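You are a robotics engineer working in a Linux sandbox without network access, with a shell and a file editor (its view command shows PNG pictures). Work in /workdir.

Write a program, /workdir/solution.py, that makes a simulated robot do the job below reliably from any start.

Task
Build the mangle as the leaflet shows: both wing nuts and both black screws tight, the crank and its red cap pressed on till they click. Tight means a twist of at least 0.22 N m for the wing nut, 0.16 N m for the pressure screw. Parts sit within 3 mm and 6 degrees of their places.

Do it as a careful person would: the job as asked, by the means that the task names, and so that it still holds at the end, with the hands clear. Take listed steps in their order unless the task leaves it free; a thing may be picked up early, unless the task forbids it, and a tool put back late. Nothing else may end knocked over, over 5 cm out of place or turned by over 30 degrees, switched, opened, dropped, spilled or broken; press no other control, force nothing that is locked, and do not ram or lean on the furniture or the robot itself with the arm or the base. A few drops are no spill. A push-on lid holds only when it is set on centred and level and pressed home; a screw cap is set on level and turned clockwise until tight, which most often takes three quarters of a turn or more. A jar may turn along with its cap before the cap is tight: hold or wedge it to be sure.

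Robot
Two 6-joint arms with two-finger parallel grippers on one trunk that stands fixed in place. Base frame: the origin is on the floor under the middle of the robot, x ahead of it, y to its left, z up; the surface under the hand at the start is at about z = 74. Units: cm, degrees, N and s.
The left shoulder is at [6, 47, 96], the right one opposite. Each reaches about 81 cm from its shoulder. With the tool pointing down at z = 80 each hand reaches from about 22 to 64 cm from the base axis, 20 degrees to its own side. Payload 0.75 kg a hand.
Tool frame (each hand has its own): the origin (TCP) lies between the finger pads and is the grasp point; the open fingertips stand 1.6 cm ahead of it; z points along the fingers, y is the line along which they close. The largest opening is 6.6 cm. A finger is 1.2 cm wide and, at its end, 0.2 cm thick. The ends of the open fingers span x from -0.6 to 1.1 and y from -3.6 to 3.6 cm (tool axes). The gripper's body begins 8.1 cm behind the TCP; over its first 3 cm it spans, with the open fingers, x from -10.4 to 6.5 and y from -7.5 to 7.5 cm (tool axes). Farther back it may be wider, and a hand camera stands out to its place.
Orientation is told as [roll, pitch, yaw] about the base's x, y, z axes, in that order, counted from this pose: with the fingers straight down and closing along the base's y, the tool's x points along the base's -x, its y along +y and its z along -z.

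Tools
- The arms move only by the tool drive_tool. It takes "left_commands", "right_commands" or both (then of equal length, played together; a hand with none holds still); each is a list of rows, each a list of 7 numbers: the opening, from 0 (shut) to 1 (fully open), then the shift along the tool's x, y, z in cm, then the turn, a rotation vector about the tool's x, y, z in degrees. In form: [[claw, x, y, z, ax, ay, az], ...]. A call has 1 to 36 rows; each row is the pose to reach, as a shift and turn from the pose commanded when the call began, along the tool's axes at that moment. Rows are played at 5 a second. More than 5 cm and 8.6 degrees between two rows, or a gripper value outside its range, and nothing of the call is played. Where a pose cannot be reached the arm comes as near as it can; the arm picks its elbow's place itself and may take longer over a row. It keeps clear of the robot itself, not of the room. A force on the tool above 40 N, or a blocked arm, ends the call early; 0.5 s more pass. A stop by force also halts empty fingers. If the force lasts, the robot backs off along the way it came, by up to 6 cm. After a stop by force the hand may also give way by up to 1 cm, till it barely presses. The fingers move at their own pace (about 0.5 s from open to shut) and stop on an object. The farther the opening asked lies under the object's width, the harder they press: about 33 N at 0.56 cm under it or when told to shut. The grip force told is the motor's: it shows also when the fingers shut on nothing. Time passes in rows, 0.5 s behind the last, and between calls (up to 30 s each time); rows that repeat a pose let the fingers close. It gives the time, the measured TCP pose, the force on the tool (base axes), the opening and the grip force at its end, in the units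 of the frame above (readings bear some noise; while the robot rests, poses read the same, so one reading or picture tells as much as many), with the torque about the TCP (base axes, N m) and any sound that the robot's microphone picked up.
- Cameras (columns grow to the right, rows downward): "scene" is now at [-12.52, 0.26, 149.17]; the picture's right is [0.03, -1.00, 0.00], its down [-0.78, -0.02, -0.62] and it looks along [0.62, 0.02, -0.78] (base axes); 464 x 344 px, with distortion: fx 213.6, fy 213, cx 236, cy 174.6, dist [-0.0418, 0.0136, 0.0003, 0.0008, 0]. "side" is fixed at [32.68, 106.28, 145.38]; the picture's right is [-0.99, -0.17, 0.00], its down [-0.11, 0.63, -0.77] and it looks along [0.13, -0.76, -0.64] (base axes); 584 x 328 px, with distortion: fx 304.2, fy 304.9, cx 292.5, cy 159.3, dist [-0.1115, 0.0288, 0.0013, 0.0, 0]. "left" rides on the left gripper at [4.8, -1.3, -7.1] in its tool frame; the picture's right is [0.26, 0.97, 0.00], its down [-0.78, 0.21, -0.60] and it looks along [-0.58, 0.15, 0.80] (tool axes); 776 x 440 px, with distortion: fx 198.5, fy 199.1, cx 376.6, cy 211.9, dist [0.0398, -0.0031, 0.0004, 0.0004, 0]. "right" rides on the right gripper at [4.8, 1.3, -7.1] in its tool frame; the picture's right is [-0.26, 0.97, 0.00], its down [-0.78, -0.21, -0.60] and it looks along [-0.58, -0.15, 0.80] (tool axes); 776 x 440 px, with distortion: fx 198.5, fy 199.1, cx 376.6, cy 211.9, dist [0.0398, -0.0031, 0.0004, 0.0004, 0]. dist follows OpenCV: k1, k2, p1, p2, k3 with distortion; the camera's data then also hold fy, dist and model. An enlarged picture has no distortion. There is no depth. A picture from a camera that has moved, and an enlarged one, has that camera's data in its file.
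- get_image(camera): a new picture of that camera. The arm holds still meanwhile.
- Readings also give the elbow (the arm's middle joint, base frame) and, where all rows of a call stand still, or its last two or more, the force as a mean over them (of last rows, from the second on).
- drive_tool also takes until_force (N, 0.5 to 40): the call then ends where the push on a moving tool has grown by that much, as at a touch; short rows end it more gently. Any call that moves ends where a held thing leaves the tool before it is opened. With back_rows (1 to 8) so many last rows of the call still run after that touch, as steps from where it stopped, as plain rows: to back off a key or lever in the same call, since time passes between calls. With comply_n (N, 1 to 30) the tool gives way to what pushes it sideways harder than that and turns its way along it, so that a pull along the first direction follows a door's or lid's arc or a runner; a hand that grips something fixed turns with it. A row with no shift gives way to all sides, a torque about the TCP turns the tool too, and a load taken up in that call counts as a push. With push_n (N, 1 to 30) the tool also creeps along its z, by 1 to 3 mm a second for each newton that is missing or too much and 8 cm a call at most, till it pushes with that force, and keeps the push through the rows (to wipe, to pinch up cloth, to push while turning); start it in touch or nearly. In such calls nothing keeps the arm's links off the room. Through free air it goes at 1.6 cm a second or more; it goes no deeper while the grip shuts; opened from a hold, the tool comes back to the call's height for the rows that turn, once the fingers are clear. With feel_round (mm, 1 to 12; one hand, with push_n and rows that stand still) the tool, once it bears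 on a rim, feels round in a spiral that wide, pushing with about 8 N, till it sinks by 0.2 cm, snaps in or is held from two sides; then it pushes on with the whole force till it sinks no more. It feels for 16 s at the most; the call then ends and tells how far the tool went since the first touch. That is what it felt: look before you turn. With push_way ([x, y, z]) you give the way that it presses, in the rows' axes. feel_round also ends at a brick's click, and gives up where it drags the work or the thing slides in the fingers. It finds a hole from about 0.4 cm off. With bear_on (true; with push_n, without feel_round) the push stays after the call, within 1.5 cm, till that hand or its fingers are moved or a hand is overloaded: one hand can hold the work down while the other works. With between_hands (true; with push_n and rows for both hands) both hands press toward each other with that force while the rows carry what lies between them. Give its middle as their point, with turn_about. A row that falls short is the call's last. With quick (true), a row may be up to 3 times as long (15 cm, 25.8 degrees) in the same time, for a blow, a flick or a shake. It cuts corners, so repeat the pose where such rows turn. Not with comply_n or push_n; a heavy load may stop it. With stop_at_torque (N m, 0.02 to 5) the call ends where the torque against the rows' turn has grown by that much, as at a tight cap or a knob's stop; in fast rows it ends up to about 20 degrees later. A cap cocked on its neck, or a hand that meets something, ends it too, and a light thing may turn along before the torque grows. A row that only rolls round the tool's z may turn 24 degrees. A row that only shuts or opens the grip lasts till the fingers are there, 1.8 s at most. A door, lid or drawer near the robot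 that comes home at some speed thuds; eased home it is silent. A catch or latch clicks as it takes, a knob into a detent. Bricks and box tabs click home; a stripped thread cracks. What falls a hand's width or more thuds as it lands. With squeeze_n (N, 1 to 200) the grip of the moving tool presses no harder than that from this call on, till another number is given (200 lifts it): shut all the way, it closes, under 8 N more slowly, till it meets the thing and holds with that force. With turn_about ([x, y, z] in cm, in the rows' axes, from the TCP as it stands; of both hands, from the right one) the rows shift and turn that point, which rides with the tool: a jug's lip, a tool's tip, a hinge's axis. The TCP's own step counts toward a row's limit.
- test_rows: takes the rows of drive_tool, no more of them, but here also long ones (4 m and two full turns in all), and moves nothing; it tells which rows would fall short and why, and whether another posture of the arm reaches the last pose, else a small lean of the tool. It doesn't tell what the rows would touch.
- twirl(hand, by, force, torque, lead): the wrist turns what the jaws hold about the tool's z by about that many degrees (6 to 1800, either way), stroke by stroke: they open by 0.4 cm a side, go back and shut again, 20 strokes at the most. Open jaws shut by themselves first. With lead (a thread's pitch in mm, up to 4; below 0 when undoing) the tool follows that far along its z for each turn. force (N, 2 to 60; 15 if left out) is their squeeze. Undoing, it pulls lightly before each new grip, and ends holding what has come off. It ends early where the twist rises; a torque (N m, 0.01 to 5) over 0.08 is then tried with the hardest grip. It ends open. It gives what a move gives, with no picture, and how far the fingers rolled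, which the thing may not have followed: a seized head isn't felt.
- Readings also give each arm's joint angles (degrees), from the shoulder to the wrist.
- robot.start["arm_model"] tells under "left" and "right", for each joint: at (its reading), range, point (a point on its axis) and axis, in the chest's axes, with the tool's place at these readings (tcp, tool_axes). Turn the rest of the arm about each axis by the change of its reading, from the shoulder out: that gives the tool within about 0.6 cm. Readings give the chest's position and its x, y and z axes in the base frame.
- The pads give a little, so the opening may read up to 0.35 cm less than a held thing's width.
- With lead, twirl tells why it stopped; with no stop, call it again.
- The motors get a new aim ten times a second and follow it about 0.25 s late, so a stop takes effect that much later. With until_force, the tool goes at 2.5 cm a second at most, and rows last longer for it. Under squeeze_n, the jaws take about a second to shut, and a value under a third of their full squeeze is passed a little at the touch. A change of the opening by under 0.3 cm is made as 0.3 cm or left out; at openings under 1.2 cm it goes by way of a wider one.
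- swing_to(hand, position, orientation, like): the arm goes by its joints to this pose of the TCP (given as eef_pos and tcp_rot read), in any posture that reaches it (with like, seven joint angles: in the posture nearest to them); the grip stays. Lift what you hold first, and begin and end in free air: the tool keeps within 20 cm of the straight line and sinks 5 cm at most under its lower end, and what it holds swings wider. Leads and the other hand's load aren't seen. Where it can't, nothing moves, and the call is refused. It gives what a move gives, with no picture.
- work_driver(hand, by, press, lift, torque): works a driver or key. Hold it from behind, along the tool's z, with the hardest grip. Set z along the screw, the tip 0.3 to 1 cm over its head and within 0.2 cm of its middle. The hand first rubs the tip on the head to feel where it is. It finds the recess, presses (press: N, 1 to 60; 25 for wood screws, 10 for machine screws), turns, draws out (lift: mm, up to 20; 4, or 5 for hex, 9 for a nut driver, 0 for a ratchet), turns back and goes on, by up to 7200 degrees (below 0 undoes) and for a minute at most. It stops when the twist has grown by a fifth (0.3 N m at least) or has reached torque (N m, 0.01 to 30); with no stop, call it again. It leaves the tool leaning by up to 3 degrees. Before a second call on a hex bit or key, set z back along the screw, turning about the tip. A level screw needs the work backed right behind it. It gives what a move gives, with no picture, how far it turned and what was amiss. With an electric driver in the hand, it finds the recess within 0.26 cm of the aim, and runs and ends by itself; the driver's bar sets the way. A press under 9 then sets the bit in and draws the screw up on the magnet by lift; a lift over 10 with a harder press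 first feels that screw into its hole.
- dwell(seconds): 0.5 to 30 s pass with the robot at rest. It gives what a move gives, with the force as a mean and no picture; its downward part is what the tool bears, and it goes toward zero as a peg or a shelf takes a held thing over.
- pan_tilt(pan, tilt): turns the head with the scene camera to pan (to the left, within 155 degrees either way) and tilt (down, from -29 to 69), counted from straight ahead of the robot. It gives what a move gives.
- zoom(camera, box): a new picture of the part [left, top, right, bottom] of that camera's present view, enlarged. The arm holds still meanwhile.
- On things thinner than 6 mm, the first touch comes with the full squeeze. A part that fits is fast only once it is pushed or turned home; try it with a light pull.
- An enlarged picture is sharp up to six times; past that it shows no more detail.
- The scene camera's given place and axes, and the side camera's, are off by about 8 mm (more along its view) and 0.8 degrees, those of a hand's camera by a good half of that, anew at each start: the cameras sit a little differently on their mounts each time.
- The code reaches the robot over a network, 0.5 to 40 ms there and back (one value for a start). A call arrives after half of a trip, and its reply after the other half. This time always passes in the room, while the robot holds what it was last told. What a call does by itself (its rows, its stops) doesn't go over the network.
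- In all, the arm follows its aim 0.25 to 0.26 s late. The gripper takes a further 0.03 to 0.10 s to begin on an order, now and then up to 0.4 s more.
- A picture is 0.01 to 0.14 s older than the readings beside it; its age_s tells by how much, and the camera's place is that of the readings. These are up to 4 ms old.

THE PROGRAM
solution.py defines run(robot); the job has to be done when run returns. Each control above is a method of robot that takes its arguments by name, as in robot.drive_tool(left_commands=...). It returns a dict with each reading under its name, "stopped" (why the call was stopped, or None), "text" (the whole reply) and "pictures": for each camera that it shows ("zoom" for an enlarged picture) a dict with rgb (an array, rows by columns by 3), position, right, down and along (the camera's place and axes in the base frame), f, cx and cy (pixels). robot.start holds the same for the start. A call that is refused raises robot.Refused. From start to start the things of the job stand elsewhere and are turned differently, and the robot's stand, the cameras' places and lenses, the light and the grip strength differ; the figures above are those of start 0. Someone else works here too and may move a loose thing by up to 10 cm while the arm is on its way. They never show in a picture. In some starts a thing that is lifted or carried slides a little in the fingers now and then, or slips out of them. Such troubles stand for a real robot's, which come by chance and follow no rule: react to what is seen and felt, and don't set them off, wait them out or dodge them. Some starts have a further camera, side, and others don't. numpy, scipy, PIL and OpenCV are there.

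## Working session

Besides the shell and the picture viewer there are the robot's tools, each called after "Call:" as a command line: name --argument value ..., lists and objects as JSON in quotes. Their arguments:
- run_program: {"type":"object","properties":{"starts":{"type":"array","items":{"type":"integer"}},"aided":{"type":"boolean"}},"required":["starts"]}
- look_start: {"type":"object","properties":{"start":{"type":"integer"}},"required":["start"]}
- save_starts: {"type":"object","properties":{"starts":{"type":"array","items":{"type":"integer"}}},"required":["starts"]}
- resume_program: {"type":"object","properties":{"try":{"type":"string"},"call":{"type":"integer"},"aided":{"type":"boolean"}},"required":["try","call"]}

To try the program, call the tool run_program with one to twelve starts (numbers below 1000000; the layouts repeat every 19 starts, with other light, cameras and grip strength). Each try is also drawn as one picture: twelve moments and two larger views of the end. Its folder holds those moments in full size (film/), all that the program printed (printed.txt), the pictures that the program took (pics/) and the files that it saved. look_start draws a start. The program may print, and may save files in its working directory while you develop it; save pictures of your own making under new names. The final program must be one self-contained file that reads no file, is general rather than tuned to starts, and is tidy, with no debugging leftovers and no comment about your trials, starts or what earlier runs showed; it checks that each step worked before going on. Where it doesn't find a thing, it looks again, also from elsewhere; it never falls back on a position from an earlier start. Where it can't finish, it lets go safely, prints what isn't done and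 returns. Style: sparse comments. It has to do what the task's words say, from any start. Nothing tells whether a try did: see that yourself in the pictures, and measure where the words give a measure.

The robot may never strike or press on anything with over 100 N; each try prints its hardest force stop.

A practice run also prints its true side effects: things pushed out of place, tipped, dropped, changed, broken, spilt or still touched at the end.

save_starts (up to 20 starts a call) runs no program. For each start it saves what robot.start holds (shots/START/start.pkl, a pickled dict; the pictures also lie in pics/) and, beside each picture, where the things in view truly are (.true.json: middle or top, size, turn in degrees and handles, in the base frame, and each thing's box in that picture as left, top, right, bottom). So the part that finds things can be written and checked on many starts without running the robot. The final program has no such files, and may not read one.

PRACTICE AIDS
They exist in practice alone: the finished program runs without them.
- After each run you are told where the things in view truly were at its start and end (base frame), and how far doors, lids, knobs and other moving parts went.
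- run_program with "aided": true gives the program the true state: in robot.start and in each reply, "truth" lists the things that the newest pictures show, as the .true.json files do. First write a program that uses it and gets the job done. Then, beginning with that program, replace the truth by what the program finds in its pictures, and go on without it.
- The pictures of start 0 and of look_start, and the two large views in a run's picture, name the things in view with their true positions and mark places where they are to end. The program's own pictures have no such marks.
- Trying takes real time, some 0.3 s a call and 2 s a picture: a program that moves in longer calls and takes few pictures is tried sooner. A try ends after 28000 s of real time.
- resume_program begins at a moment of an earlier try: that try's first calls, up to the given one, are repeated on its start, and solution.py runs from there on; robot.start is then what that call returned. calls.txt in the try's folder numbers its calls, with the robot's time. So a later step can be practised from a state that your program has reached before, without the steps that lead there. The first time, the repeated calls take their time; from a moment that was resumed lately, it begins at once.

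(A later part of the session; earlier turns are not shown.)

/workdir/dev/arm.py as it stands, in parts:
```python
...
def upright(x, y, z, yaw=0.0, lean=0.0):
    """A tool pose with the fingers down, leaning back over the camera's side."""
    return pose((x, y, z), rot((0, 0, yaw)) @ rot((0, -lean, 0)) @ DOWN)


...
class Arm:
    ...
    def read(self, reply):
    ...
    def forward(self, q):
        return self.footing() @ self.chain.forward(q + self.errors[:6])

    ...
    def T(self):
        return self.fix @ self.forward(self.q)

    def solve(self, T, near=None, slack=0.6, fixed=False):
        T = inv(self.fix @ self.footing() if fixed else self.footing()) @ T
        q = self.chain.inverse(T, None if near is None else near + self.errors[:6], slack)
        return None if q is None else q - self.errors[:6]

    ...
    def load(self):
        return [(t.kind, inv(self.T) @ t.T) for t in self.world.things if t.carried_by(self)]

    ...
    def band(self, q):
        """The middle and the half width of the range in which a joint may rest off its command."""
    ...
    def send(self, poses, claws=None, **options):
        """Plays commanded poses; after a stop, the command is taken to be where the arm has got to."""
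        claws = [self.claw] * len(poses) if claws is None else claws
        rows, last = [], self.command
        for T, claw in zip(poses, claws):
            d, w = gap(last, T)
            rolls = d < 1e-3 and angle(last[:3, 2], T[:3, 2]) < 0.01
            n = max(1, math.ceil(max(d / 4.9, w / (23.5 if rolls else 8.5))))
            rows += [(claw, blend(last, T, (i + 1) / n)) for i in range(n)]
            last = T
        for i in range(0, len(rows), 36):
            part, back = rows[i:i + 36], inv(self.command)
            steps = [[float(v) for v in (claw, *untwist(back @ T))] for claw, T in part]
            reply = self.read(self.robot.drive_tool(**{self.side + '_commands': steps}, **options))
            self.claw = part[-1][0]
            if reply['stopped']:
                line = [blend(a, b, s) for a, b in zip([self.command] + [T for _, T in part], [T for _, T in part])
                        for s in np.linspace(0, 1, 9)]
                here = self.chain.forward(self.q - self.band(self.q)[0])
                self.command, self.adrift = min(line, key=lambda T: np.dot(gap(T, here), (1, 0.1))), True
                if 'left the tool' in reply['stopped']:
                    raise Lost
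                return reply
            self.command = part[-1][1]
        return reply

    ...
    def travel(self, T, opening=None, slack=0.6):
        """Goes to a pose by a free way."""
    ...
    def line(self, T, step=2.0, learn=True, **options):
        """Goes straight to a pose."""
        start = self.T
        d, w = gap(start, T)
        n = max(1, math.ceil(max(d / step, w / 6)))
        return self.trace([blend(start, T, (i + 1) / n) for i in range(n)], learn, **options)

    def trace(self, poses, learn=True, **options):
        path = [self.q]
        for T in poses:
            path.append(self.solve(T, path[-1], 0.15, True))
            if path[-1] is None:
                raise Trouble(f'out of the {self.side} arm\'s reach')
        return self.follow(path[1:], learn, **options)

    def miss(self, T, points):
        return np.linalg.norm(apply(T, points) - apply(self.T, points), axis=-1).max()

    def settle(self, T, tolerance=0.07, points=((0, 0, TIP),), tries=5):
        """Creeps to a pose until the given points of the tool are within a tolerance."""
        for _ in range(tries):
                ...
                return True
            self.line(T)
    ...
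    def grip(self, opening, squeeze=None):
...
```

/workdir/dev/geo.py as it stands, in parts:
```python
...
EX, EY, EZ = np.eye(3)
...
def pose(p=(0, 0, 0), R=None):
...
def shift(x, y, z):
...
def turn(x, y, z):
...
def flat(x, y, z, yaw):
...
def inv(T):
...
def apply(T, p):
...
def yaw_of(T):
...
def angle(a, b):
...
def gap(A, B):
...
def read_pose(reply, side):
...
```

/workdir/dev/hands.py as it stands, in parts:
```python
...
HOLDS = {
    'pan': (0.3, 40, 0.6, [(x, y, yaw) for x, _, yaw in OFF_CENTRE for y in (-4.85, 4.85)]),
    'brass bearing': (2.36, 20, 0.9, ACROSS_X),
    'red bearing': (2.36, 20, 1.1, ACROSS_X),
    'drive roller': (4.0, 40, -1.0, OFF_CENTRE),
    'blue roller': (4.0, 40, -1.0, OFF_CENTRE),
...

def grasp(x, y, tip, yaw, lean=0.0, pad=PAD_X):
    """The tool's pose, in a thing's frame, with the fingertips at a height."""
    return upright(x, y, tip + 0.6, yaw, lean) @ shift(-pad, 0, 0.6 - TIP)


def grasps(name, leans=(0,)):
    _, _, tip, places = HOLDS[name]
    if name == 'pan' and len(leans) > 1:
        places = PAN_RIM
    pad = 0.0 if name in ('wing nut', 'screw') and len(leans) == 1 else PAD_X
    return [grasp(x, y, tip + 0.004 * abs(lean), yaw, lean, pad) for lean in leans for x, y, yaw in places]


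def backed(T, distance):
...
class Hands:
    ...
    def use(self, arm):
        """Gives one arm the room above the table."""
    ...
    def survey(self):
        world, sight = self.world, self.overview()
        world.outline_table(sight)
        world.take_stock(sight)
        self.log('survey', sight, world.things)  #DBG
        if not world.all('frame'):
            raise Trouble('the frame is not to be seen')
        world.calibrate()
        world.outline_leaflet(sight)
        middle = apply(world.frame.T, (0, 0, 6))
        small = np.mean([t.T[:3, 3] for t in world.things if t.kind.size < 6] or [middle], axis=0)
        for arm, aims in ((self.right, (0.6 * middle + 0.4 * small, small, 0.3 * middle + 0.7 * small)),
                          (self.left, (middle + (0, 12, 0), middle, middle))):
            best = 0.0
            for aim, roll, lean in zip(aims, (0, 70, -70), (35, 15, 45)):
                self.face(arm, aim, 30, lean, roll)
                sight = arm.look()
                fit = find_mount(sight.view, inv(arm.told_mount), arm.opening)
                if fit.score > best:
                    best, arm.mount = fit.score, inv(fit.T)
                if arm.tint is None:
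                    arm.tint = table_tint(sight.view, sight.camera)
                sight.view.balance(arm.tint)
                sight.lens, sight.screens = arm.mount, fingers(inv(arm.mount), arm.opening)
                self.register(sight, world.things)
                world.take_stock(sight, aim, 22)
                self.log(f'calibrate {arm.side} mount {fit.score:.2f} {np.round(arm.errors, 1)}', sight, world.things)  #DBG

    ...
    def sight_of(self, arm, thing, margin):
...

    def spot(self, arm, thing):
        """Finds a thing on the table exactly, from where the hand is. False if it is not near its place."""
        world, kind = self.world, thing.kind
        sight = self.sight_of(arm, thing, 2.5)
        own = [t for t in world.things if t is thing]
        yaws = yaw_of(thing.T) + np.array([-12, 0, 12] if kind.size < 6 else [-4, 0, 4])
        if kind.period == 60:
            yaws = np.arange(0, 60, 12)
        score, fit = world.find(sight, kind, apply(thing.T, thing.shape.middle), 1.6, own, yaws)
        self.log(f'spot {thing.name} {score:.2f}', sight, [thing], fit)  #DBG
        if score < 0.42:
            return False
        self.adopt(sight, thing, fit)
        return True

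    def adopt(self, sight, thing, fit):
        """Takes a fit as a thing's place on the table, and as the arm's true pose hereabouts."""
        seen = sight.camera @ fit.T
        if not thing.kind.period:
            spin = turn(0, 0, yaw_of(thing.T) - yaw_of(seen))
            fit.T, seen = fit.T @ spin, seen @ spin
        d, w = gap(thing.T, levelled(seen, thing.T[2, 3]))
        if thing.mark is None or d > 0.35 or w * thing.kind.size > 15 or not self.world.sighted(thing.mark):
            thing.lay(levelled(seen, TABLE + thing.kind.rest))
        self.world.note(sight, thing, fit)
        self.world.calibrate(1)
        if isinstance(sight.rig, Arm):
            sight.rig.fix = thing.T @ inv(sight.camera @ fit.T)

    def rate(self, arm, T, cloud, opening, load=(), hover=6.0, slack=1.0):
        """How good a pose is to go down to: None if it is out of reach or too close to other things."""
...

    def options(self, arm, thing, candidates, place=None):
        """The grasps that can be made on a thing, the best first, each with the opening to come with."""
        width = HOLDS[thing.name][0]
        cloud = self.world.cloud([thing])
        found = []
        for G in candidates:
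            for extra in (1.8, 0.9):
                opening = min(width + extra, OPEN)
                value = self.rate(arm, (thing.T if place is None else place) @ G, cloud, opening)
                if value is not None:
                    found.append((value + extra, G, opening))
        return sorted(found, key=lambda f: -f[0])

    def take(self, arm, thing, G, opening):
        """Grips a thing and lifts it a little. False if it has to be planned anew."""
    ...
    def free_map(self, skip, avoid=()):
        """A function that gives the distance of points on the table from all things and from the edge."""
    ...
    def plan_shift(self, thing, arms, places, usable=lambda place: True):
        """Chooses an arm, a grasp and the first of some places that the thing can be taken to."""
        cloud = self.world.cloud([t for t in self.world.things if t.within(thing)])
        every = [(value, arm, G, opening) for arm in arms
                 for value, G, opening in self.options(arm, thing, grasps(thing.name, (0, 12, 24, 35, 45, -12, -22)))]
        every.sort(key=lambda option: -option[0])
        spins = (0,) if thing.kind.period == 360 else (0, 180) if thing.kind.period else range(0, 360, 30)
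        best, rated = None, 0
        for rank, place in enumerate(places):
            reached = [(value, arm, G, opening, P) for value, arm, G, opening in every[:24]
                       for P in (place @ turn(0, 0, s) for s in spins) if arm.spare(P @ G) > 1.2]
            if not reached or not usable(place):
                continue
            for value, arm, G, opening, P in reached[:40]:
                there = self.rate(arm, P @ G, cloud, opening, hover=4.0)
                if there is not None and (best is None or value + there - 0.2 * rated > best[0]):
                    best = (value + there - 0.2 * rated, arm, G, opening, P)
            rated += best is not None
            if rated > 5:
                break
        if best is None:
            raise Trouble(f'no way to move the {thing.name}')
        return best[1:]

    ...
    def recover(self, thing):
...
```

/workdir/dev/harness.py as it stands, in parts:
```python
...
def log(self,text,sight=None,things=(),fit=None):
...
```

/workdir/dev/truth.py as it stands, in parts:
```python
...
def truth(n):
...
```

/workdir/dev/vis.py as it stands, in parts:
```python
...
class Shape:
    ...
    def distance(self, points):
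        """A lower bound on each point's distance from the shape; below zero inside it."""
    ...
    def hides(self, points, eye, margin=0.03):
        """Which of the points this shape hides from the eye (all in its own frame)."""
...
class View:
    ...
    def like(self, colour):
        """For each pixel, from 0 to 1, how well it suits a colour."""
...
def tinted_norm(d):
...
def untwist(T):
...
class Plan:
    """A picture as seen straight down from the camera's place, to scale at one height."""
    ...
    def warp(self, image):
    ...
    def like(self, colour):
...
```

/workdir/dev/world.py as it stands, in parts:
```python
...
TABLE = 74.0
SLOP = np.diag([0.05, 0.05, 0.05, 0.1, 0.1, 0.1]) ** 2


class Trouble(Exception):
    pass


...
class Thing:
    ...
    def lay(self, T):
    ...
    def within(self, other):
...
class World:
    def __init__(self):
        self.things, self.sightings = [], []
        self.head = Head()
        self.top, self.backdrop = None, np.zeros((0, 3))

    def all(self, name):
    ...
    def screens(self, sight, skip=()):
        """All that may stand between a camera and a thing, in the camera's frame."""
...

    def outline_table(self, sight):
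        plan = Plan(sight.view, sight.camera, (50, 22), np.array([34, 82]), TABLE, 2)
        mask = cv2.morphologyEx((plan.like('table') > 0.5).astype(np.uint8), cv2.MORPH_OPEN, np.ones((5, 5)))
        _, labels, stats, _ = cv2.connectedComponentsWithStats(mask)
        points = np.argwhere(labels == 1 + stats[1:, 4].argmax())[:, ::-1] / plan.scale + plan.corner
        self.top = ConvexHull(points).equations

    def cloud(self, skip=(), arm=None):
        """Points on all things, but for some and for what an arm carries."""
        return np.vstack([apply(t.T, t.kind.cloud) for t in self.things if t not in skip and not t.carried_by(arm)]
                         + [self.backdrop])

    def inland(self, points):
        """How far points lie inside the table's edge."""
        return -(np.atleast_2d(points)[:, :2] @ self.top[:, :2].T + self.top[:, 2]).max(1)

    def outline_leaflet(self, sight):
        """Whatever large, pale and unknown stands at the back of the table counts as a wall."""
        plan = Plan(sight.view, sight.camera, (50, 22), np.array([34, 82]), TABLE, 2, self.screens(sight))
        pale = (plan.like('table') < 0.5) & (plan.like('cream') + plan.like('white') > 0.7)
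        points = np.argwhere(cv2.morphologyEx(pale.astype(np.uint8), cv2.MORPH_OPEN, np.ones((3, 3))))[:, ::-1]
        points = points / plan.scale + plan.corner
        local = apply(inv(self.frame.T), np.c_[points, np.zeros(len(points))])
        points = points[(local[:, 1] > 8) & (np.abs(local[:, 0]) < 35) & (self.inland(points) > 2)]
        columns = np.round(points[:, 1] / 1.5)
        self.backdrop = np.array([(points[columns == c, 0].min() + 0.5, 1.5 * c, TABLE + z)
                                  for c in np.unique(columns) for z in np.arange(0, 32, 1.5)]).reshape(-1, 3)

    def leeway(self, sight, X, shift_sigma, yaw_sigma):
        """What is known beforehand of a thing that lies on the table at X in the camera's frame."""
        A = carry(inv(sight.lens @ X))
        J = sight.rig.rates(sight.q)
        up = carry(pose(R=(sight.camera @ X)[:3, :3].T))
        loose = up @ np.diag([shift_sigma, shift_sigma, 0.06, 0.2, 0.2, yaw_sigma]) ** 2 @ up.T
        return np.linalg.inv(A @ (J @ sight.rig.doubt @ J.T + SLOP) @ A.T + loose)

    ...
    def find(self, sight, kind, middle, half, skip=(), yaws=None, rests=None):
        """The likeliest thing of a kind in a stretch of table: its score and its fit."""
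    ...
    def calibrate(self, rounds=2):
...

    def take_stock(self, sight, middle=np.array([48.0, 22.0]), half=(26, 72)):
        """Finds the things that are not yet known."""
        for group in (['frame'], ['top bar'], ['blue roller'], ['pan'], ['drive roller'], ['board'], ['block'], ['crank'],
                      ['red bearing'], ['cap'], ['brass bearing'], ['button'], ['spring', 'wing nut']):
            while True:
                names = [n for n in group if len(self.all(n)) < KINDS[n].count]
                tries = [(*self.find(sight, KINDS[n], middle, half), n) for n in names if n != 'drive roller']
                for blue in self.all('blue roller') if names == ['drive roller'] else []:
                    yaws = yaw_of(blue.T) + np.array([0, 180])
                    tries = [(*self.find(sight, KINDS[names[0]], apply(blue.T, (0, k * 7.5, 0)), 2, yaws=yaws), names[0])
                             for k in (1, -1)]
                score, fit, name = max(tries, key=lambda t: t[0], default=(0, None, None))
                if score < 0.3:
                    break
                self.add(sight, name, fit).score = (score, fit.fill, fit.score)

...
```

```bash
cd /workdir/dev; python - <<'E'
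s=open('arm.py').read()
s=s.replace("""                if 'left the tool' in reply['stopped']:
""","""                if 'now the measured one' in reply['stopped']:
                    self.command = read_pose(reply, self.side)
                if 'left the tool' in reply['stopped']:
""")
open('arm.py','w').write(s)
s=open('hands.py').read()
old=s[s.index("    def spot(self"):s.index("    def adopt(")]
new='''    def spot(self, arm, thing, reach=1.6, turned=None):
        """Finds a thing on the table exactly, from where the hand is. False if it is not near its place."""
        kind = thing.kind
        sight = self.sight_of(arm, thing, reach + 1)
        step = 12 if kind.size < 6 else 4
        count = round((turned or step) / step)
        yaws = yaw_of(thing.T) + step * np.arange(-count, count + 1)
        own = [t for t in self.world.things if t is thing or t.within(thing) and thing.name != 'frame']
        score, fit = self.world.find(sight, kind, apply(thing.T, thing.shape.middle), reach, own, yaws)
        self.log(f'spot {thing.name} {score:.2f}', sight, [thing], fit)  #DBG
        if score < 0.42:
            return False
        self.adopt(sight, thing, fit)
        return True

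'''
s=s.replace(old,new)
open('hands.py','w').write(s)
E
cat > walk.py <<'E'
from hands import *

# ---------------------------------------------------------------- bringing the frame within reach

FRICTION_RADIUS = 14.3
FOOT = np.array([(x, k * 7.7) for x in np.linspace(-12.2, 12.2, 15) for k in (1, -1)]
                + [(k * 12.2, y) for y in np.linspace(-6, 6, 8) for k in (1, -1)])
HORNS = np.array([(-WALL_X, -7.0), (WALL_X, -7.0)])
LEFT_WRISTS = np.array([(k * WALL_X, 0, 45.5) for k in (1, -1)] + [(k * WALL_X, k * STUD_Y, 43.5) for k in (1, -1)]
                       + [(0, 12.0, 30.0)])
RIGHT_WRISTS = np.array([(33.0, 0, 13.0), (39.0, 0, 13.0)])


def state_of(T):
    return np.array([T[0, 3], T[1, 3], yaw_of(T)])


def stand(state):
    return flat(state[0], state[1], TABLE, state[2])


def placed(states, points):
    """Points of the frame in the base frame, for many states (x, y, yaw) of it."""
    a = np.radians(states[..., 2:])
    x, y = points[..., 0], points[..., 1]
    return np.stack([states[..., :1] + np.cos(a) * x - np.sin(a) * y, states[..., 1:2] + np.sin(a) * x + np.cos(a) * y], -1)


def towed(states, horns, pulls, steps=6):
    """The states that the frame passes while one of its points is drawn along a line."""
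    path, d = [states], pulls / steps
    for _ in range(steps):
        r = placed(path[-1], horns[:, None])[:, 0] - path[-1][:, :2]
        t = np.c_[-r[:, 1], r[:, 0]]
        spin = (t * d).sum(1, keepdims=True) / (FRICTION_RADIUS ** 2 + (r * r).sum(1, keepdims=True))
        path.append(path[-1] + np.c_[d - spin * t, np.degrees(spin)])
    return np.stack(path[1:], 1)


def reserve(arm, states, wrists):
    """How much reach an arm has left at the worst of some places for its wrist."""
    across = np.linalg.norm(placed(states, wrists) - arm.chain.base[:2], axis=-1)
    return arm.chain.upper + arm.chain.fore - np.hypot(across, TABLE + wrists[:, 2] - arm.chain.base[2]).max(-1)


def shaft_grasp(x, lean=20):
    """The tool's pose, in the frame's axes, with its pads round the drive shaft."""
    return upright(x, 0, 6.0, 180, 90 - lean) @ shift(-PAD_X, 0, -1.0)


class Walker(Hands):
    def reach_left(self, states):
        return np.minimum(reserve(self.left, states, LEFT_WRISTS), reserve(self.right, states, RIGHT_WRISTS))

    def workable(self, state):
        """Whether the crank can be put on, and all loose things near by be picked up, with the frame here."""
        frame, world = self.world.frame, self.world
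        F, kept = stand(state), frame.mark
        qs = [self.right.solve(F @ shaft_grasp(x)) for x in (13, 19)]
        if any(q is None or abs(q[4]) < 15 for q in qs):
            return False
        frame.lay(F)
        near = [t for t in world.things if t.mark and t.name in HOLDS
                and frame.shape.distance(apply(inv(F) @ t.T, t.kind.cloud)).min() < 10]
        good = all(self.options(self.left, t, grasps(t.name), first=True) if 'roller' in t.name else
                   any(self.options(arm, t, grasps(t.name, LEANS), first=True) for arm in (self.left, self.right))
                   for t in near)
        frame.mark = kept
        return good

    def choose_stand(self, free):
        here = state_of(self.world.frame.T)
        states = np.mgrid[28:60:1.0, here[1] - 16:here[1] + 17:1.0, -135:-64:5].reshape(3, -1).T
        reach = self.reach_left(states)
        states, reach = states[reach > 0.8], reach[reach > 0.8]
        room = free(placed(states, FOOT)).min(1)
        effort = np.linalg.norm((states - here) * (0.6, 1, 0.2), axis=1)
        value = np.minimum(reach, 3) + 0.8 * np.minimum(room, 3) - 0.12 * effort
        order = [i for i in np.argsort(-value) if room[i] > 1.2]
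        tried = []
        for i in order:
            if all(np.abs((states[i] - s) * (1, 1, 0.2)).sum() > 1.5 for s in tried):
                tried.append(states[i])
                if self.workable(states[i]):
                    return states[i]
                if len(tried) > 120:
                    break
        raise Trouble('no place for the frame within reach')

    def plan_tows(self, goal, free):
        """First pulls of the best ways to a goal: the bracket to take and the frame's poses on the way."""
        here = state_of(self.world.frame.T)
        need = min(free(placed(here, FOOT)).min(), 1.5)
        moves = np.array([(k, length * math.cos(a), length * math.sin(a)) for k in (0, 1)
                          for length in (1.5, 3, 5, 7.5, 10, 13) for a in np.arange(24) * np.pi / 12])
        states, firsts, spent, ends = here[None], np.array([-1]), np.zeros(1), {}
        for depth in range(6):
            i, j = (a.ravel() for a in np.mgrid[:len(states), :len(moves)])
            horns = HORNS[moves[j, 0].astype(int)]
            paths = towed(states[i], horns, moves[j, 1:])
            off = np.linalg.norm((paths[:, -1] - goal) * (1, 1, 0.25), axis=1)
            cost = spent[i] + 0.9 + 0.03 * np.linalg.norm(moves[j, 1:], axis=1)
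            k = np.argsort(off + cost)[:6000]
            wrists = placed(paths[k], (horns[k] - (0, 17))[:, None, None])[:, :, 0] - self.left.chain.base[:2]
            room = free(placed(paths[k], FOOT)).min((1, 2))
            keep = (room >= need) & (np.linalg.norm(wrists, axis=2).max(1) < 59)
            k, room = k[keep], room[keep]
            if not len(k):
                break
            cost[k] += 0.5 * np.maximum(2.5 - room, 0)
            first = np.where(firsts[i] < 0, j, firsts[i])
            for n in k[:600]:
                ends[first[n]] = min(ends.get(first[n], 1e9), 2 * off[n] + cost[n])
            k = k[np.sort(np.unique(np.round(paths[k, -1] * (0.8, 0.8, 0.3)), axis=0, return_index=True)[1])][:120]
            states, firsts, spent = paths[k, -1], first[k], cost[k]
        for j in sorted(ends, key=ends.get):
            horn = HORNS[int(moves[j, 0])]
            yield horn, [stand(s) for s in towed(here[None], horn[None], moves[j, None, 1:])[0]]

    def horn_grasp(self, horn, path):
        frame, arm = self.world.frame, self.left
        cloud = self.world.cloud([t for t in self.world.things if t.within(frame)])
        own = apply(frame.T, frame.kind.cloud)
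        best = (-1e9, None)
        for yaw, lean in [(90, lean) for lean in (45, 55, 65)] + [(-90, -lean) for lean in (35, 45, 55, 65)]:
            G = upright(*horn, 6.0, yaw, lean) @ shift(-PAD_X, 0, -0.4)
            values = [self.rate(arm, frame.T @ G, np.vstack([cloud, own]), 3.6)]
            values += [self.rate(arm, F @ G, cloud, 3.6) for F in (path[len(path) // 2], path[-1])]
            if None not in values and min(values) + abs(lean) / 20 > best[0]:
                best = (min(values) + abs(lean) / 20, G)
        return best[1]

    def tow(self, G, path):
        """Draws the frame over the table by one of its brackets."""
        frame, arm = self.world.frame, self.left
        self.use(arm)
        planned = frame.T
        arm.travel(backed(frame.T @ G, 6), 3.6)
        if not self.spot(arm, frame):
            return self.recover(frame)
        if gap(planned, frame.T)[0] > 1.5:
            return
        path = [frame.T @ inv(planned) @ F for F in path]
        arm.line(frame.T @ G)
        arm.settle(frame.T @ G, 0.15, tries=2)
        arm.grip(0, 60)
        self.log(f'tow grip {arm.opening} to {state_of(path[-1])}')  #DBG
        if 0.9 < arm.opening < 1.8:
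            end = path[-1] @ G
            reply = arm.trace([F @ G for F in path], False)
            self.log(f'towed {untwist(inv(path[-1]) @ arm.T @ inv(G))} f {arm.force} {arm.opening}')  #DBG
            short = (end - arm.T)[:3, 3] * (1, 1, 0)
            if not reply['stopped'] and np.linalg.norm(short) > 0.5:
                arm.send([pose(short * s * min(1, 2.5 / np.linalg.norm(short))) @ arm.command for s in (0.5, 1)])
                self.log(f'towed {untwist(inv(path[-1]) @ arm.T @ inv(G))} f {arm.force} {arm.opening}')  #DBG
            for _ in range(2):
                arm.relax()
            reached = min([frame.T] + path, key=lambda F: gap(F @ G, arm.T)[0])
            frame.lay(pose((arm.T - reached @ G)[:3, 3] * (1, 1, 0)) @ reached)
        arm.grip(3.6)
        arm.line(backed(arm.T, 6))
        guess = frame.T  #DBG
        if not self.spot(arm, frame, 2.5, 12):
            self.recover(frame)
        self.log(f'frame {state_of(frame.T)} off the guess {untwist(inv(guess) @ frame.T)[[0, 1, 5]]}')  #DBG

    def walk_frame(self):
        """Walks the frame, bracket by bracket, to where the hands can work on all of it."""
        frame, goal = self.world.frame, None
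        for count in range(14):
            here = state_of(frame.T)
            free = self.free_map([t for t in self.world.things if t.within(frame)])
            goal = self.choose_stand(free) if goal is None or count % 4 == 0 else goal
            enough = min(2.0, self.reach_left(goal) - 0.5) if count < 8 else 0.6
            self.log(f'walk {here} reach {self.reach_left(here):.1f} goal {goal} {self.reach_left(goal):.1f}')  #DBG
            if self.reach_left(here) > max(enough, 0.6) and self.workable(here):
                return
            tows = ((self.horn_grasp(horn, path), path) for horn, path in self.plan_tows(goal, free))
            G, path = next((tow for tow in tows if tow[0] is not None), (None, None))
            if G is None:
                break
            self.tow(G, path)
        raise Trouble('the frame could not be brought within reach')
E
python - <<'E'
s=open('/workdir/dev/hands.py').read()
s=s.replace("""def grasp(x, y""","""LEANS = (0, 12, 24, 35, 45, -12, -22)


def grasp(x, y""")
s=s.replace("grasps(thing.name, (0, 12, 24, 35, 45, -12, -22))","grasps(thing.name, LEANS)")
s=s.replace("def options(self, arm, thing, candidates, place=None):","def options(self, arm, thing, candidates, place=None, first=False):")
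s=s.replace("""                    found.append((value + extra, G, opening))
""","""                    found.append((value + extra, G, opening))
            if found and first:
                break
""")
s=s.replace("""    return [grasp(x, y, tip + 0.004 * abs(lean), yaw, lean, pad) for lean in leans for x, y, yaw in places]
""","""    found = [grasp(x, y, tip + 0.004 * abs(lean), yaw, lean, pad) for lean in leans for x, y, yaw in places]
    return [turn(roll, 0, 0) @ G for roll in (0, 12, -12, 24, -24) for G in found] if 'roller' in name else found
""")
open('/workdir/dev/hands.py','w').write(s)
s=open('/workdir/dev/arm.py').read()
s=s.replace("""    def miss(self""","""    def relax(self):
        \"\"\"Brings the command to where the arm is, so that it presses on nothing.\"\"\"
        self.send([self.chain.forward(self.q - self.band(self.q)[0])])

    def miss(self""")
open('/workdir/dev/arm.py','w').write(s)
E
cat > t18.py <<'E'
import harness,sys,time
from walk import *
J=harness.load(sys.argv[1]); J.__class__=Walker
bar=J.world.all('top bar')[0]; bar.lay(flat(33,70,74,-90))
t=time.time(); free=J.free_map([J.world.frame]); g=J.choose_stand(free); print(state_of(J.world.frame.T),g,J.reach_left(g),time.time()-t)
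for n in range(8):
    t=time.time()
    tows=((J.horn_grasp(h,p),h,p) for h,p in J.plan_tows(g,free))
    k,(G,h,p)=next((k,t) for k,t in enumerate(tows) if t[0] is not None)
    J.world.frame.lay(p[-1]); s=state_of(p[-1]); print(k,h,s,round(angle(G[:3,2],-EZ)),G[:3,0],J.reach_left(s).round(1),J.workable(s),free(placed(s,FOOT)).min().round(1),round(time.time()-t,1))
    if J.reach_left(s)>min(2,J.reach_left(g)-.5) and J.workable(s): break
E
python t18.py ../runs/017_start7/state_survey.pkl;  python t18.py ../runs/017_start15/state_survey.pkl
```

```text
Traceback (most recent call last):
  File "/workdir/dev/t18.py", line 5, in <module>
    t=time.time(); free=J.free_map([J.world.frame]); g=J.choose_stand(free); print(state_of(J.world.frame.T),g,J.reach_left(g),time.time()-t)
                                                       ~~~~~~~~~~~~~~^^^^^^
  File "/workdir/dev/walk.py", line 88, in choose_stand
    raise Trouble('no place for the frame within reach')
world.Trouble: no place for the frame within reach
Traceback (most recent call last):
  File "/workdir/dev/t18.py", line 5, in <module>
    t=time.time(); free=J.free_map([J.world.frame]); g=J.choose_stand(free); print(state_of(J.world.frame.T),g,J.reach_left(g),time.time()-t)
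                                                       ~~~~~~~~~~~~~~^^^^^^
  File "/workdir/dev/walk.py", line 88, in choose_stand
    raise Trouble('no place for the frame within reach')
world.Trouble: no place for the frame within reach
```

```bash
cd /workdir/dev; cat > t19.py <<'E'
import harness,sys,time
from walk import *
J=harness.load(sys.argv[1]); J.__class__=Walker
bar=J.world.all('top bar')[0]; bar.lay(flat(33,70,74,-90))
free=J.free_map([J.world.frame]); here=state_of(J.world.frame.T)
states = np.mgrid[28:60:1.0, here[1] - 16:here[1] + 17:1.0, -135:-64:5].reshape(3, -1).T
reach=J.reach_left(states); room=free(placed(states,FOOT)).min(1)
print((reach>.8).sum(),((reach>.8)&(room>1.2)).sum(), len(J.world.backdrop))
v=np.minimum(reach,3)+np.minimum(room,3)
for i in np.argsort(-v)[:8]:
    F=stand(states[i]); print(states[i],reserve(J.left,states[i],LEFT_WRISTS).round(1),reserve(J.right,states[i],RIGHT_WRISTS).round(1),room[i].round(1),[J.right.solve(F@shaft_grasp(x)) for x in (13,)],J.workable(states[i]))
import cv2
g=np.moveaxis(np.mgrid[85:15:-.2,100:-50:-.2],0,2); im=np.clip(free(g)*40,0,255).astype(np.uint8); cv2.imwrite('/workdir/pics/a.png',im)
E
python t19.py ../runs/017_start7/state_survey.pkl;  python t19.py ../runs/017_start15/state_survey.pkl
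```

```text
3972 8 616
[ 34.  15. -90.] 3.7 19.3 0.5 [array([  45.27,   44.22,  104.47,  125.34,   52.56, -152.81])] True
[  37.   15. -105.] 3.3 22.0 0.5 [array([  52.35,   41.74,  111.2 ,  154.23,   48.09, -166.96])] True
[ 35.  15. -90.] 3.1 18.6 0.5 [array([  44.28,   44.92,  102.66,  123.48,   52.44, -151.22])] True
[ 34.  14. -90.] 2.9 20.0 0.5 [array([  44.27,   43.55,  106.26,  125.04,   53.57, -153.7 ])] True
[ 35.  14. -95.] 2.7 21.2 0.5 [array([  46.31,   42.45,  109.22,  134.1 ,   51.87, -158.24])] True
[ 35.  13. -90.] 1.7 20.0 1.5 [array([  42.24,   43.58,  106.17,  122.85,   54.42, -153.  ])] False
[  36.   14. -100.] 2.6 22.1 0.5 [array([  48.71,   41.63,  111.52,  143.66,   50.49, -162.78])] True
[  37.   14. -100.] 2.0 21.5 1.0 [array([  47.59,   42.2 ,  109.92,  141.7 ,   50.06, -161.35])] True
5814 274 550
[  38.     31.62 -100.  ] 12.8 6.7 2.7 [array([  58.93,   61.22,   64.22,  131.87,   23.85, -134.15])] False
[  39.     31.62 -100.  ] 11.8 6.2 2.7 [array([  58.02,   62.21,   62.04,  128.14,   23.8 , -130.65])] False
[ 37.    31.62 -95.  ] 13.2 6.1 2.5 [array([  57.07,   62.43,   61.53,  119.43,   27.98, -124.73])] False
[ 38.    31.62 -95.  ] 12.5 5.6 2.5 [array([  56.19,   63.53,   59.11,  116.12,   28.18, -121.54])] False
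[  47.     29.62 -105.  ] 3.6 4.6 2.5 [array([  52.69,   66.  ,   53.69,  118.13,   21.99, -119.98])] False
[  43.     30.62 -100.  ] 7.8 5.0 2.5 [array([  53.94,   65.06,   55.75,  115.84,   25.38, -119.58])] False
[  40.     31.62 -100.  ] 10.9 5.7 2.5 [array([  57.12,   63.27,   59.7 ,  124.28,   23.8 , -126.99])] False
[  40.     31.62 -105.  ] 10.8 6.6 2.5 [array([  59.98,   61.51,   63.6 ,  143.02,   19.98, -142.35])] False
```

```bash
cd /workdir/dev; cat > t20.py <<'E'
import harness,sys,time
from walk import *
J=harness.load(sys.argv[1]); J.__class__=Walker
bar=J.world.all('top bar')[0]; bar.lay(flat(33,70,74,-90))
J.world.frame.lay(stand(np.array(eval(sys.argv[2]))))
for t in J.world.things:
    if t.mark and t.name in HOLDS:
        t0=time.time()
        print(t.name,t.T[:2,3],round(yaw_of(t.T)),len(J.options(J.left,t,grasps(t.name))),[len(J.options(a,t,grasps(t.name,LEANS))) for a in (J.left,J.right)] if 'roller' not in t.name else '',round(time.time()-t0,2))
for t in J.world.all('drive roller')+J.world.all('blue roller'):
  for G in grasps(t.name): print(J.left.room(t.T@G,J.world.cloud([t]),4.9),J.left.solve(t.T@G))
E
python t20.py ../runs/017_start7/state_survey.pkl 35,13,-90 | head -32;  python t20.py ../runs/017_start15/state_survey.pkl 38,31,-100 | head -22
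```

```text
top bar [33. 70.] -90 4 [28, 0] 0.03
blue roller [48.09 37.19] 2 15  0.03
pan [ 61.03 -26.05] 111 0 [0, 86] 0.14
drive roller [48.4  29.66] 2 8  0.03
board [54.64 57.65] -19 4 [22, 0] 0.03
board [43.79 44.24] 2 2 [8, 0] 0.02
block [ 47.25 -26.22] 71 0 [0, 22] 0.03
crank [ 35.43 -37.35] -7 0 [0, 12] 0.02
red bearing [37.64 -6.21] 98 0 [0, 0] 0.04
red bearing [49.84 -4.94] 87 0 [0, 2] 0.02
cap [ 62.56 -12.32] 1 0 [0, 18] 0.06
brass bearing [ 32.95 -13.56] 81 0 [0, 26] 0.04
brass bearing [31.36 -8.24] 102 0 [4, 22] 0.04
button [ 32.26 -29.87] 2 0 [0, 184] 0.28
button [ 35.42 -22.34] -1 0 [0, 123] 0.31
spring [ 41.7  -15.86] 6 0 [0, 180] 0.33
spring [ 31.4  -23.08] 2 0 [0, 218] 0.29
wing nut [ 41.69 -11.16] -10 0 [0, 22] 0.04
wing nut [ 51.95 -10.6 ] 11 0 [0, 14] 0.03
[1.1 1.1 9. ] [22.61 34.2  97.96  0.   49.68 25.14]
[0.  1.1 9. ] [  21.16   37.9    90.65    0.03   53.29 -156.34]
[1.1  0.94 9.  ] [ 27.43  37.59  92.4  -12.39  58.55  37.29]
[0.   1.62 9.  ] [  25.79   41.32   84.96  -12.13   61.89 -145.14]
[1.1  0.74 9.  ] [ 17.38  32.53 102.41  16.81  43.97   7.79]
[0.   0.74 9.  ] [  16.18   36.17   95.15   15.85   47.69 -172.  ]
[-0.09  0.76  9.  ] [ 31.64  42.45  85.89 -21.35  69.05  45.05]
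[0.   1.26 9.  ] [  29.87   46.22   78.2   -21.32   72.17 -137.93]
[1.4  0.31 9.  ] [ 12.03  32.75 105.6   36.33  43.06 -12.88]
[1.4 0.3 9. ] [ 11.12  36.28  98.35  33.98  46.48 169.46]
[4.59 1.44 9.  ] [ 13.16  30.6  104.99   0.05  46.22  15.59]
[4.59 1.44 9.  ] [  12.19   34.28   97.74    0.07   49.79 -165.4 ]
[2.49 1.38 9.  ] [ 18.67  33.   101.49 -14.38  52.62  30.68]
top bar [33. 70.] -90 4 [28, 0] 0.03
blue roller [51.81 55.38] 178 14  0.03
pan [57.37 -8.45] 97 0 [0, 38] 0.08
drive roller [51.54 47.79] -2 6  0.03
board [61.43 63.87] 6 4 [12, 0] 0.03
board [ 66.75 -54.19] 146 0 [0, 12] 0.01
block [ 45.91 -10.37] 76 0 [0, 18] 0.02
crank [ 29.06 -11.33] -1 0 [0, 12] 0.02
red bearing [40.01 14.69] 86 0 [0, 0] 0.04
red bearing [39.62  9.83] 94 4 [22, 0] 0.04
cap [55.38 13.14] -2 0 [64, 0] 0.15
brass bearing [31.95 12.09] 91 0 [6, 0] 0.04
brass bearing [31.81  6.78] 109 4 [26, 12] 0.06
button [34.35 -3.19] 0 34 [136, 146] 0.48
button [32.95  1.62] -3 34 [170, 143] 0.52
spring [43.49  0.02] -2 0 [86, 64] 0.28
spring [38.67 -0.17] -2 34 [140, 112] 0.46
wing nut [48.14 10.79] -13 2 [2, 0] 0.03
wing nut [69.79  8.65] 158 0 [0, 0] 0.0
[-0.74  1.9   9.  ] [-0.72 34.29 97.67 -3.76 49.7  -5.97]
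[-0.74  1.04  9.  ] None
[-1.03  1.    9.  ] [  4.84  34.89  97.71 -19.82  50.88  10.41]
```

View /workdir/runs/017_start15/dbg/1.jpg

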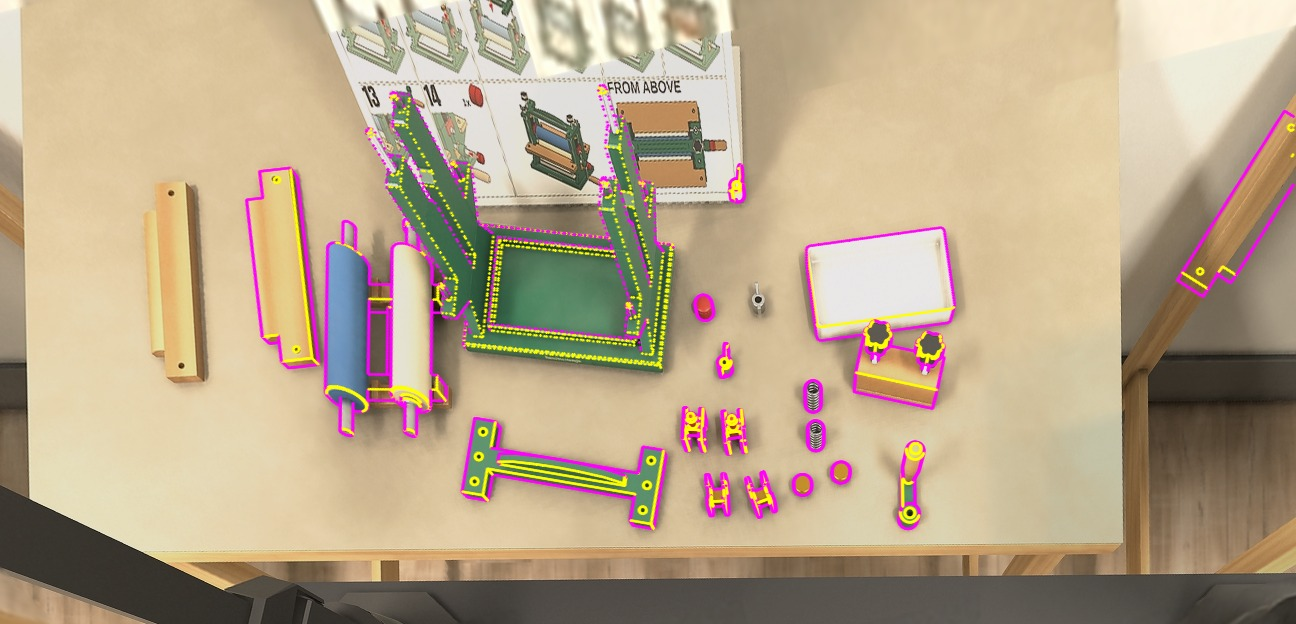

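```bash
cd /workdir/dev; python - <<'E'
import harness
from walk import *
for r in ('017_start15','017_start7'):
    J=harness.load(f'../runs/{r}/state_survey.pkl')
    for t in J.world.things: print(t.name,t.T[:2,3],np.array(getattr(t,'score',())),sum(s[5] is t.mark for s in J.world.sightings),end=' | ')
    print(J.world.top)
E
```

```text
frame [56.87 29.62] [0.69 0.86 0.54] 7 | top bar [35.31 30.87] [0.85 0.85 0.84] 5 | blue roller [51.81 55.38] [0.7  0.65 0.75] 5 | pan [57.37 -8.45] [0.76 0.9  0.64] 3 | drive roller [51.54 47.79] [0.63 0.55 0.72] 5 | rack [50.41 54.55] [] 0 | board [61.43 63.87] [0.65 0.67 0.63] 3 | board [ 66.75 -54.19] [0.55 0.66 0.46] 2 | block [ 45.91 -10.37] [0.65 0.69 0.61] 3 | screw [46.63 -7.41] [] 0 | screw [ 45.18 -13.33] [] 0 | crank [ 29.06 -11.33] [0.65 0.69 0.62] 2 | red bearing [40.01 14.69] [0.72 0.83 0.62] 1 | red bearing [39.62  9.83] [0.7  0.81 0.61] 1 | cap [55.38 13.14] [0.95 0.92 0.98] 1 | brass bearing [31.95 12.09] [0.59 0.62 0.57] 1 | brass bearing [31.81  6.78] [0.58 0.63 0.53] 1 | button [34.35 -3.19] [0.86 0.79 0.94] 1 | button [32.95  1.62] [0.86 0.79 0.94] 1 | spring [43.49  0.02] [0.77 0.78 0.76] 1 | spring [38.67 -0.17] [0.73 0.78 0.69] 1 | wing nut [48.14 10.79] [0.53 0.57 0.49] 1 | wing nut [69.79  8.65] [0.46 0.62 0.34] 1 | [[   1.     -0.    -83.5 ]
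 [  -1.     -0.01   25.79]
 [  -1.     -0.04   25.18]
 [   0.     -1.    -57.5 ]
 [  -0.35   -0.94  -24.76]
 [  -1.      0.     25.  ]
 [  -0.18    0.98  -92.6 ]
 [  -0.32    0.95  -84.75]
 [   0.      1.   -103.5 ]
 [   0.36    0.93 -124.24]
 [  -0.71    0.71  -48.08]
 [  -0.91    0.42  -13.34]]
frame [56.55 11.  ] [0.66 0.83 0.53] 7 | top bar [38.01  9.71] [0.85 0.87 0.82] 5 | blue roller [48.09 37.19] [0.71 0.67 0.76] 5 | pan [ 61.03 -26.05] [0.79 0.9  0.7 ] 5 | drive roller [48.4  29.66] [0.64 0.57 0.72] 5 | rack [47.94 32.98] [] 0 | board [54.64 57.65] [0.84 0.89 0.78] 3 | board [43.79 44.24] [0.82 0.89 0.76] 3 | block [ 47.25 -26.22] [0.75 0.84 0.68] 4 | screw [ 48.25 -23.34] [] 0 | screw [ 46.25 -29.1 ] [] 0 | crank [ 35.43 -37.35] [0.78 0.83 0.74] 2 | red bearing [37.64 -6.21] [0.73 0.86 0.62] 1 | red bearing [49.84 -4.94] [0.72 0.83 0.62] 1 | cap [ 62.56 -12.32] [0.96 0.94 0.98] 1 | brass bearing [ 32.95 -13.56] [0.64 0.71 0.59] 1 | brass bearing [31.36 -8.24] [0.55 0.63 0.47] 1 | button [ 32.26 -29.87] [0.89 0.84 0.94] 1 | button [ 35.42 -22.34] [0.89 0.85 0.93] 1 | spring [ 41.7  -15.86] [0.83 0.85 0.8 ] 1 | spring [ 31.4  -23.08] [0.78 0.87 0.71] 1 | wing nut [ 41.69 -11.16] [0.54 0.67 0.43] 1 | wing nut [ 51.95 -10.6 ] [0.53 0.6  0.46] 1 | [[  -0.     -1.    -57.5 ]
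 [   1.     -0.    -83.5 ]
 [  -1.      0.     26.5 ]
 [   0.      1.    -97.5 ]
 [   0.35    0.94 -117.8 ]
 [  -0.24    0.97  -81.61]
 [  -0.62    0.78  -43.57]]
```

```bash
cd /workdir/dev; cat t16.py; python - <<'E'
s=open('world.py').read()
a=s.index("    def outline_table(self"); b=s.index("    def cloud(self")
s=s[:a]+'''    def outline_table(self, sight):
        view = sight.view
        plan = Plan(view, sight.camera, (50, 22), np.array([34, 82]), TABLE, 2)
        smooth = cv2.GaussianBlur(view.smooth, (0, 0), 1.2)
        edges = tinted_norm(cv2.morphologyEx(smooth, cv2.MORPH_GRADIENT, np.ones((5, 5)))) > 9
        mask = (plan.like('table') > 0.5) & (plan.warp(edges.astype(np.float32)) < 0.5)
        mask = cv2.morphologyEx(mask.astype(np.uint8), cv2.MORPH_OPEN, np.ones((3, 3)))
        _, labels, stats, _ = cv2.connectedComponentsWithStats(mask, connectivity=4)
        x, y = (np.argwhere(labels == 1 + stats[1:, 4].argmax())[:, ::-1] / plan.scale + plan.corner).T
        front = np.array([(c, x[y == c].min()) for c in np.unique(y) if -30 < c < 65])
        slope = max(np.linspace(-0.1, 0.1, 41), key=lambda k: np.histogram(front[:, 1] - k * front[:, 0], 200, (0, 100))[0].max())
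        along, across = x - slope * y, y + slope * x
        rows = [across[x == c] for c in np.unique(x) if 30 < c < 60]
        self.top = np.array([(-1, slope, np.percentile(front[:, 1] - slope * front[:, 0], 30) - 0.4), (1, 0, -84),
                             (slope, 1, -np.percentile([r.max() for r in rows], 60) - 0.4),
                             (-slope, -1, np.percentile([r.min() for r in rows], 40) - 0.4)])

'''+s[b:]
s=s.replace("along, across = x - slope * y, y + slope * x","across = y + slope * x")
a=s.index("    def inland(self"); b=s.index("    def leeway(self")
s=s[:a]+'''    def inland(self, points):
        """How far points lie inside the table's edge, and outside the stretch that the leaflet hides."""
        points = np.atleast_2d(points)[:, :2]
        inside, outside = ((points @ planes[:, :2].T + planes[:, 2]).max(1) for planes in (self.top, self.hidden))
        return np.minimum(-inside, outside)

    def outline_leaflet(self, sight):
        """What stands pale and unknown behind the frame is the leaflet."""
        plan = Plan(sight.view, sight.camera, (52, 22), np.array([40, 82]), TABLE, 2, self.screens(sight))
        pale = (plan.like('table') < 0.5) & (plan.like('cream') + plan.like('white') > 0.7)
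        points = np.argwhere(cv2.morphologyEx(pale.astype(np.uint8), cv2.MORPH_OPEN, np.ones((3, 3))))[:, ::-1]
        points = points / plan.scale + plan.corner
        local = apply(inv(self.frame.T), np.c_[points, np.zeros(len(points))])
        points = points[(local[:, 1] > 9) & (np.abs(points[:, 1] - self.frame.T[1, 3] * points[:, 0] / self.frame.T[0, 3]) < 32)]
        if len(points) > 100:
            hull = ConvexHull(points)
            self.hidden = hull.equations - (0, 0, 1.0)
            columns = np.round(points[:, 1] / 1.5)
            self.backdrop = np.array([(points[columns == c, 0].min() + 0.5, 1.5 * c, TABLE + z)
                                      for c in np.unique(columns) for z in np.arange(0, 32, 1.5)])

'''+s[b:]
s=s.replace("self.top, self.backdrop = None, np.zeros((0, 3))","self.top, self.hidden, self.backdrop = None, np.array([[0, 0, 99.0]]), np.zeros((0, 3))")
s=s.replace('''    def take_stock(self, sight, middle=np.array([48.0, 22.0]), half=(26, 72)):
        """Finds the things that are not yet known."""
        for group in (['frame'], ['top bar'], ['blue roller'], ['pan'], ['drive roller'], ['board'], ['block'], ['crank'],
                      ['red bearing'], ['cap'], ['brass bearing'], ['button'], ['spring', 'wing nut']):
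''','''    def take_stock(self, sight, groups=LARGE + SMALL, middle=np.array([48.0, 22.0]), half=(26, 72)):
        """Finds the things that are not yet known."""
        for group in groups:
''')
s=s.replace('''

class Trouble(''','''LARGE = [['frame'], ['top bar'], ['blue roller'], ['pan'], ['drive roller']]
SMALL = [['board'], ['block'], ['crank'], ['red bearing'], ['cap'], ['brass bearing'], ['button'], ['spring', 'wing nut']]


class Trouble(''',1)
s=s.replace("SLOP = np.diag([0.05, 0.05, 0.05, 0.1, 0.1, 0.1]) ** 2\n","SLOP = np.diag([0.05, 0.05, 0.05, 0.1, 0.1, 0.1]) ** 2\n")
open('world.py','w').write(s)
s=open('hands.py').read()
s=s.replace("""        world.take_stock(sight)
        self.log('survey', sight, world.things)  #DBG
        if not world.all('frame'):
            raise Trouble('the frame is not to be seen')
        world.calibrate()
        world.outline_leaflet(sight)
""","""        world.take_stock(sight, LARGE)
        if not world.all('frame'):
            raise Trouble('the frame is not to be seen')
        world.calibrate()
        world.outline_leaflet(sight)
        world.take_stock(sight, SMALL)
        world.calibrate()
        self.log('survey', sight, world.things)  #DBG
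""")
s=s.replace("world.take_stock(sight, aim, 22)","world.take_stock(sight, middle=aim, half=22)")
open('hands.py','w').write(s)
E
sed -n 1,12p world.py
```

```text
from pfit import *
from world import *
from truth import truth
A=[]; OUT={}
for n in map(int,sys.argv[1:]):
    S=load(f'/workdir/runs/013_start{n}/shots.pkl'); t0=time.time()
    whole=View(S['full']); tint=table_tint(whole,whole.told)
    v=View(stitch(whole,[View(S[k]) for k in ('t0','t1','t2')]),tint); W=World(); s=Sight(v,W.head,whole.told,inv(whole.told)@v.told)
    W.outline_table(s); t1=time.time(); W.take_stock(s); W.calibrate()
    print(n,round(t1-t0,1),round(time.time()-t1,1),len(W.things),' '.join(f"{t.name.replace(' ','')[:6]}:{t.score[1]:.2f}/{t.score[2]:.2f}" for t in W.things if hasattr(t,'score')))
    im=draw(v,[(t.shape,inv(s.camera)@t.T,()) for t in W.things],False)
    for t in W.things: cv2.putText(im,t.name,tuple(v.project(apply(inv(s.camera),t.T[:3,3]))[0].astype(int)+(8,14)),0,.4,(0,0,0),1,cv2.LINE_AA)
    A.append(im); OUT[n]=[(t.name,t.T) for t in W.things]
sheet(A[:2],1,1296); pickle.dump(OUT,open('found13.pkl','wb'))
from shapes import *

# ---------------------------------------------------------------- what is where

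TABLE = 74.0
SLOP = np.diag([0.05, 0.05, 0.05, 0.1, 0.1, 0.1]) ** 2
LARGE = [['frame'], ['top bar'], ['blue roller'], ['pan'], ['drive roller']]
SMALL = [['board'], ['block'], ['crank'], ['red bearing'], ['cap'], ['brass bearing'], ['button'], ['spring', 'wing nut']]


class Trouble(Exception):
    pass
```

```bash
cd /workdir/dev; python - <<'E'
s=open('t16.py').read()
s=s.replace("W.take_stock(s); W.calibrate()","W.take_stock(s,LARGE); W.calibrate(); W.outline_leaflet(s); W.take_stock(s,SMALL); W.calibrate()")
s=s.replace("""' '.join(f"{t.name.replace(' ','')[:6]}:{t.score[1]:.2f}/{t.score[2]:.2f}" for t in W.things if hasattr(t,'score')))""","""W.top[0,1:],W.top[2:,2],len(W.backdrop),' '.join(f"{t.name.replace(' ','')[:6]}:{t.score[1]:.2f}/{t.score[2]:.2f}" for t in W.things if hasattr(t,'score') and t.score[0]<.55),
      'missed',[t['name'] for t in truth(n) if min(np.linalg.norm(apply(u.T,u.shape.middle)[:2]-t['centre'][:2]) for u in W.things)>2.5])""")
open('t16.py','w').write(s)
E
python t16.py 0 1 5 7 9 & python t16.py 11 12 15 17; wait
```

```text
0 1.4 7.5 23 [-0.01 27.69] [-90.32 -47.37] 682 brassb:0.59/0.38 brassb:0.56/0.39 wingnu:0.68/0.40 wingnu:0.64/0.37 missed []
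1 0.7 6.9 23 [ 0.01 25.81] [-86.66 -48.97] 682 brassb:0.62/0.48 wingnu:0.60/0.44 wingnu:0.62/0.32 missed []
5 0.7 5.0 8 [-0.01 25.81] [-74.19   4.71] 704 pan:0.32/0.31 missed ['drip pan', 'brass bearing', 'sliding bearing', 'coil spring', 'spring button', 'brass bearing', 'sliding bearing', 'coil spring', 'spring button', 'wing nut']
7 0.7 5.9 23 [ 0.  26.6] [-76.9 -57.9] 638 brassb:0.60/0.43 wingnu:0.68/0.44 wingnu:0.62/0.44 missed []Traceback (most recent call last):
  File "/workdir/dev/t16.py", line 9, in <module>
    W.outline_table(s); t1=time.time(); W.take_stock(s,LARGE); W.calibrate(); W.outline_leaflet(s); W.take_stock(s,SMALL); W.calibrate()
                                                                              ~~~~~~~~~~~~~~~~~^^^
  File "/workdir/dev/world.py", line 171, in outline_leaflet
    local = apply(inv(self.frame.T), np.c_[points, np.zeros(len(points))])
                      ^^^^^^^^^^
  File "/workdir/dev/world.py", line 130, in frame
    return self.all('frame')[0]
           ~~~~~~~~~~~~~~~~~^^^
IndexError: list index out of range
Traceback (most recent call last):
  File "/workdir/dev/t16.py", line 9, in <module>
    W.outline_table(s); t1=time.time(); W.take_stock(s,LARGE); W.calibrate(); W.outline_leaflet(s); W.take_stock(s,SMALL); W.calibrate()
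                                                                              ~~~~~~~~~~~~~~~~~^^^
  File "/workdir/dev/world.py", line 171, in outline_leaflet
    local = apply(inv(self.frame.T), np.c_[points, np.zeros(len(points))])
                      ^^^^^^^^^^
  File "/workdir/dev/world.py", line 130, in frame
    return self.all('frame')[0]
           ~~~~~~~~~~~~~~~~~^^^
IndexError: list index out of range
```

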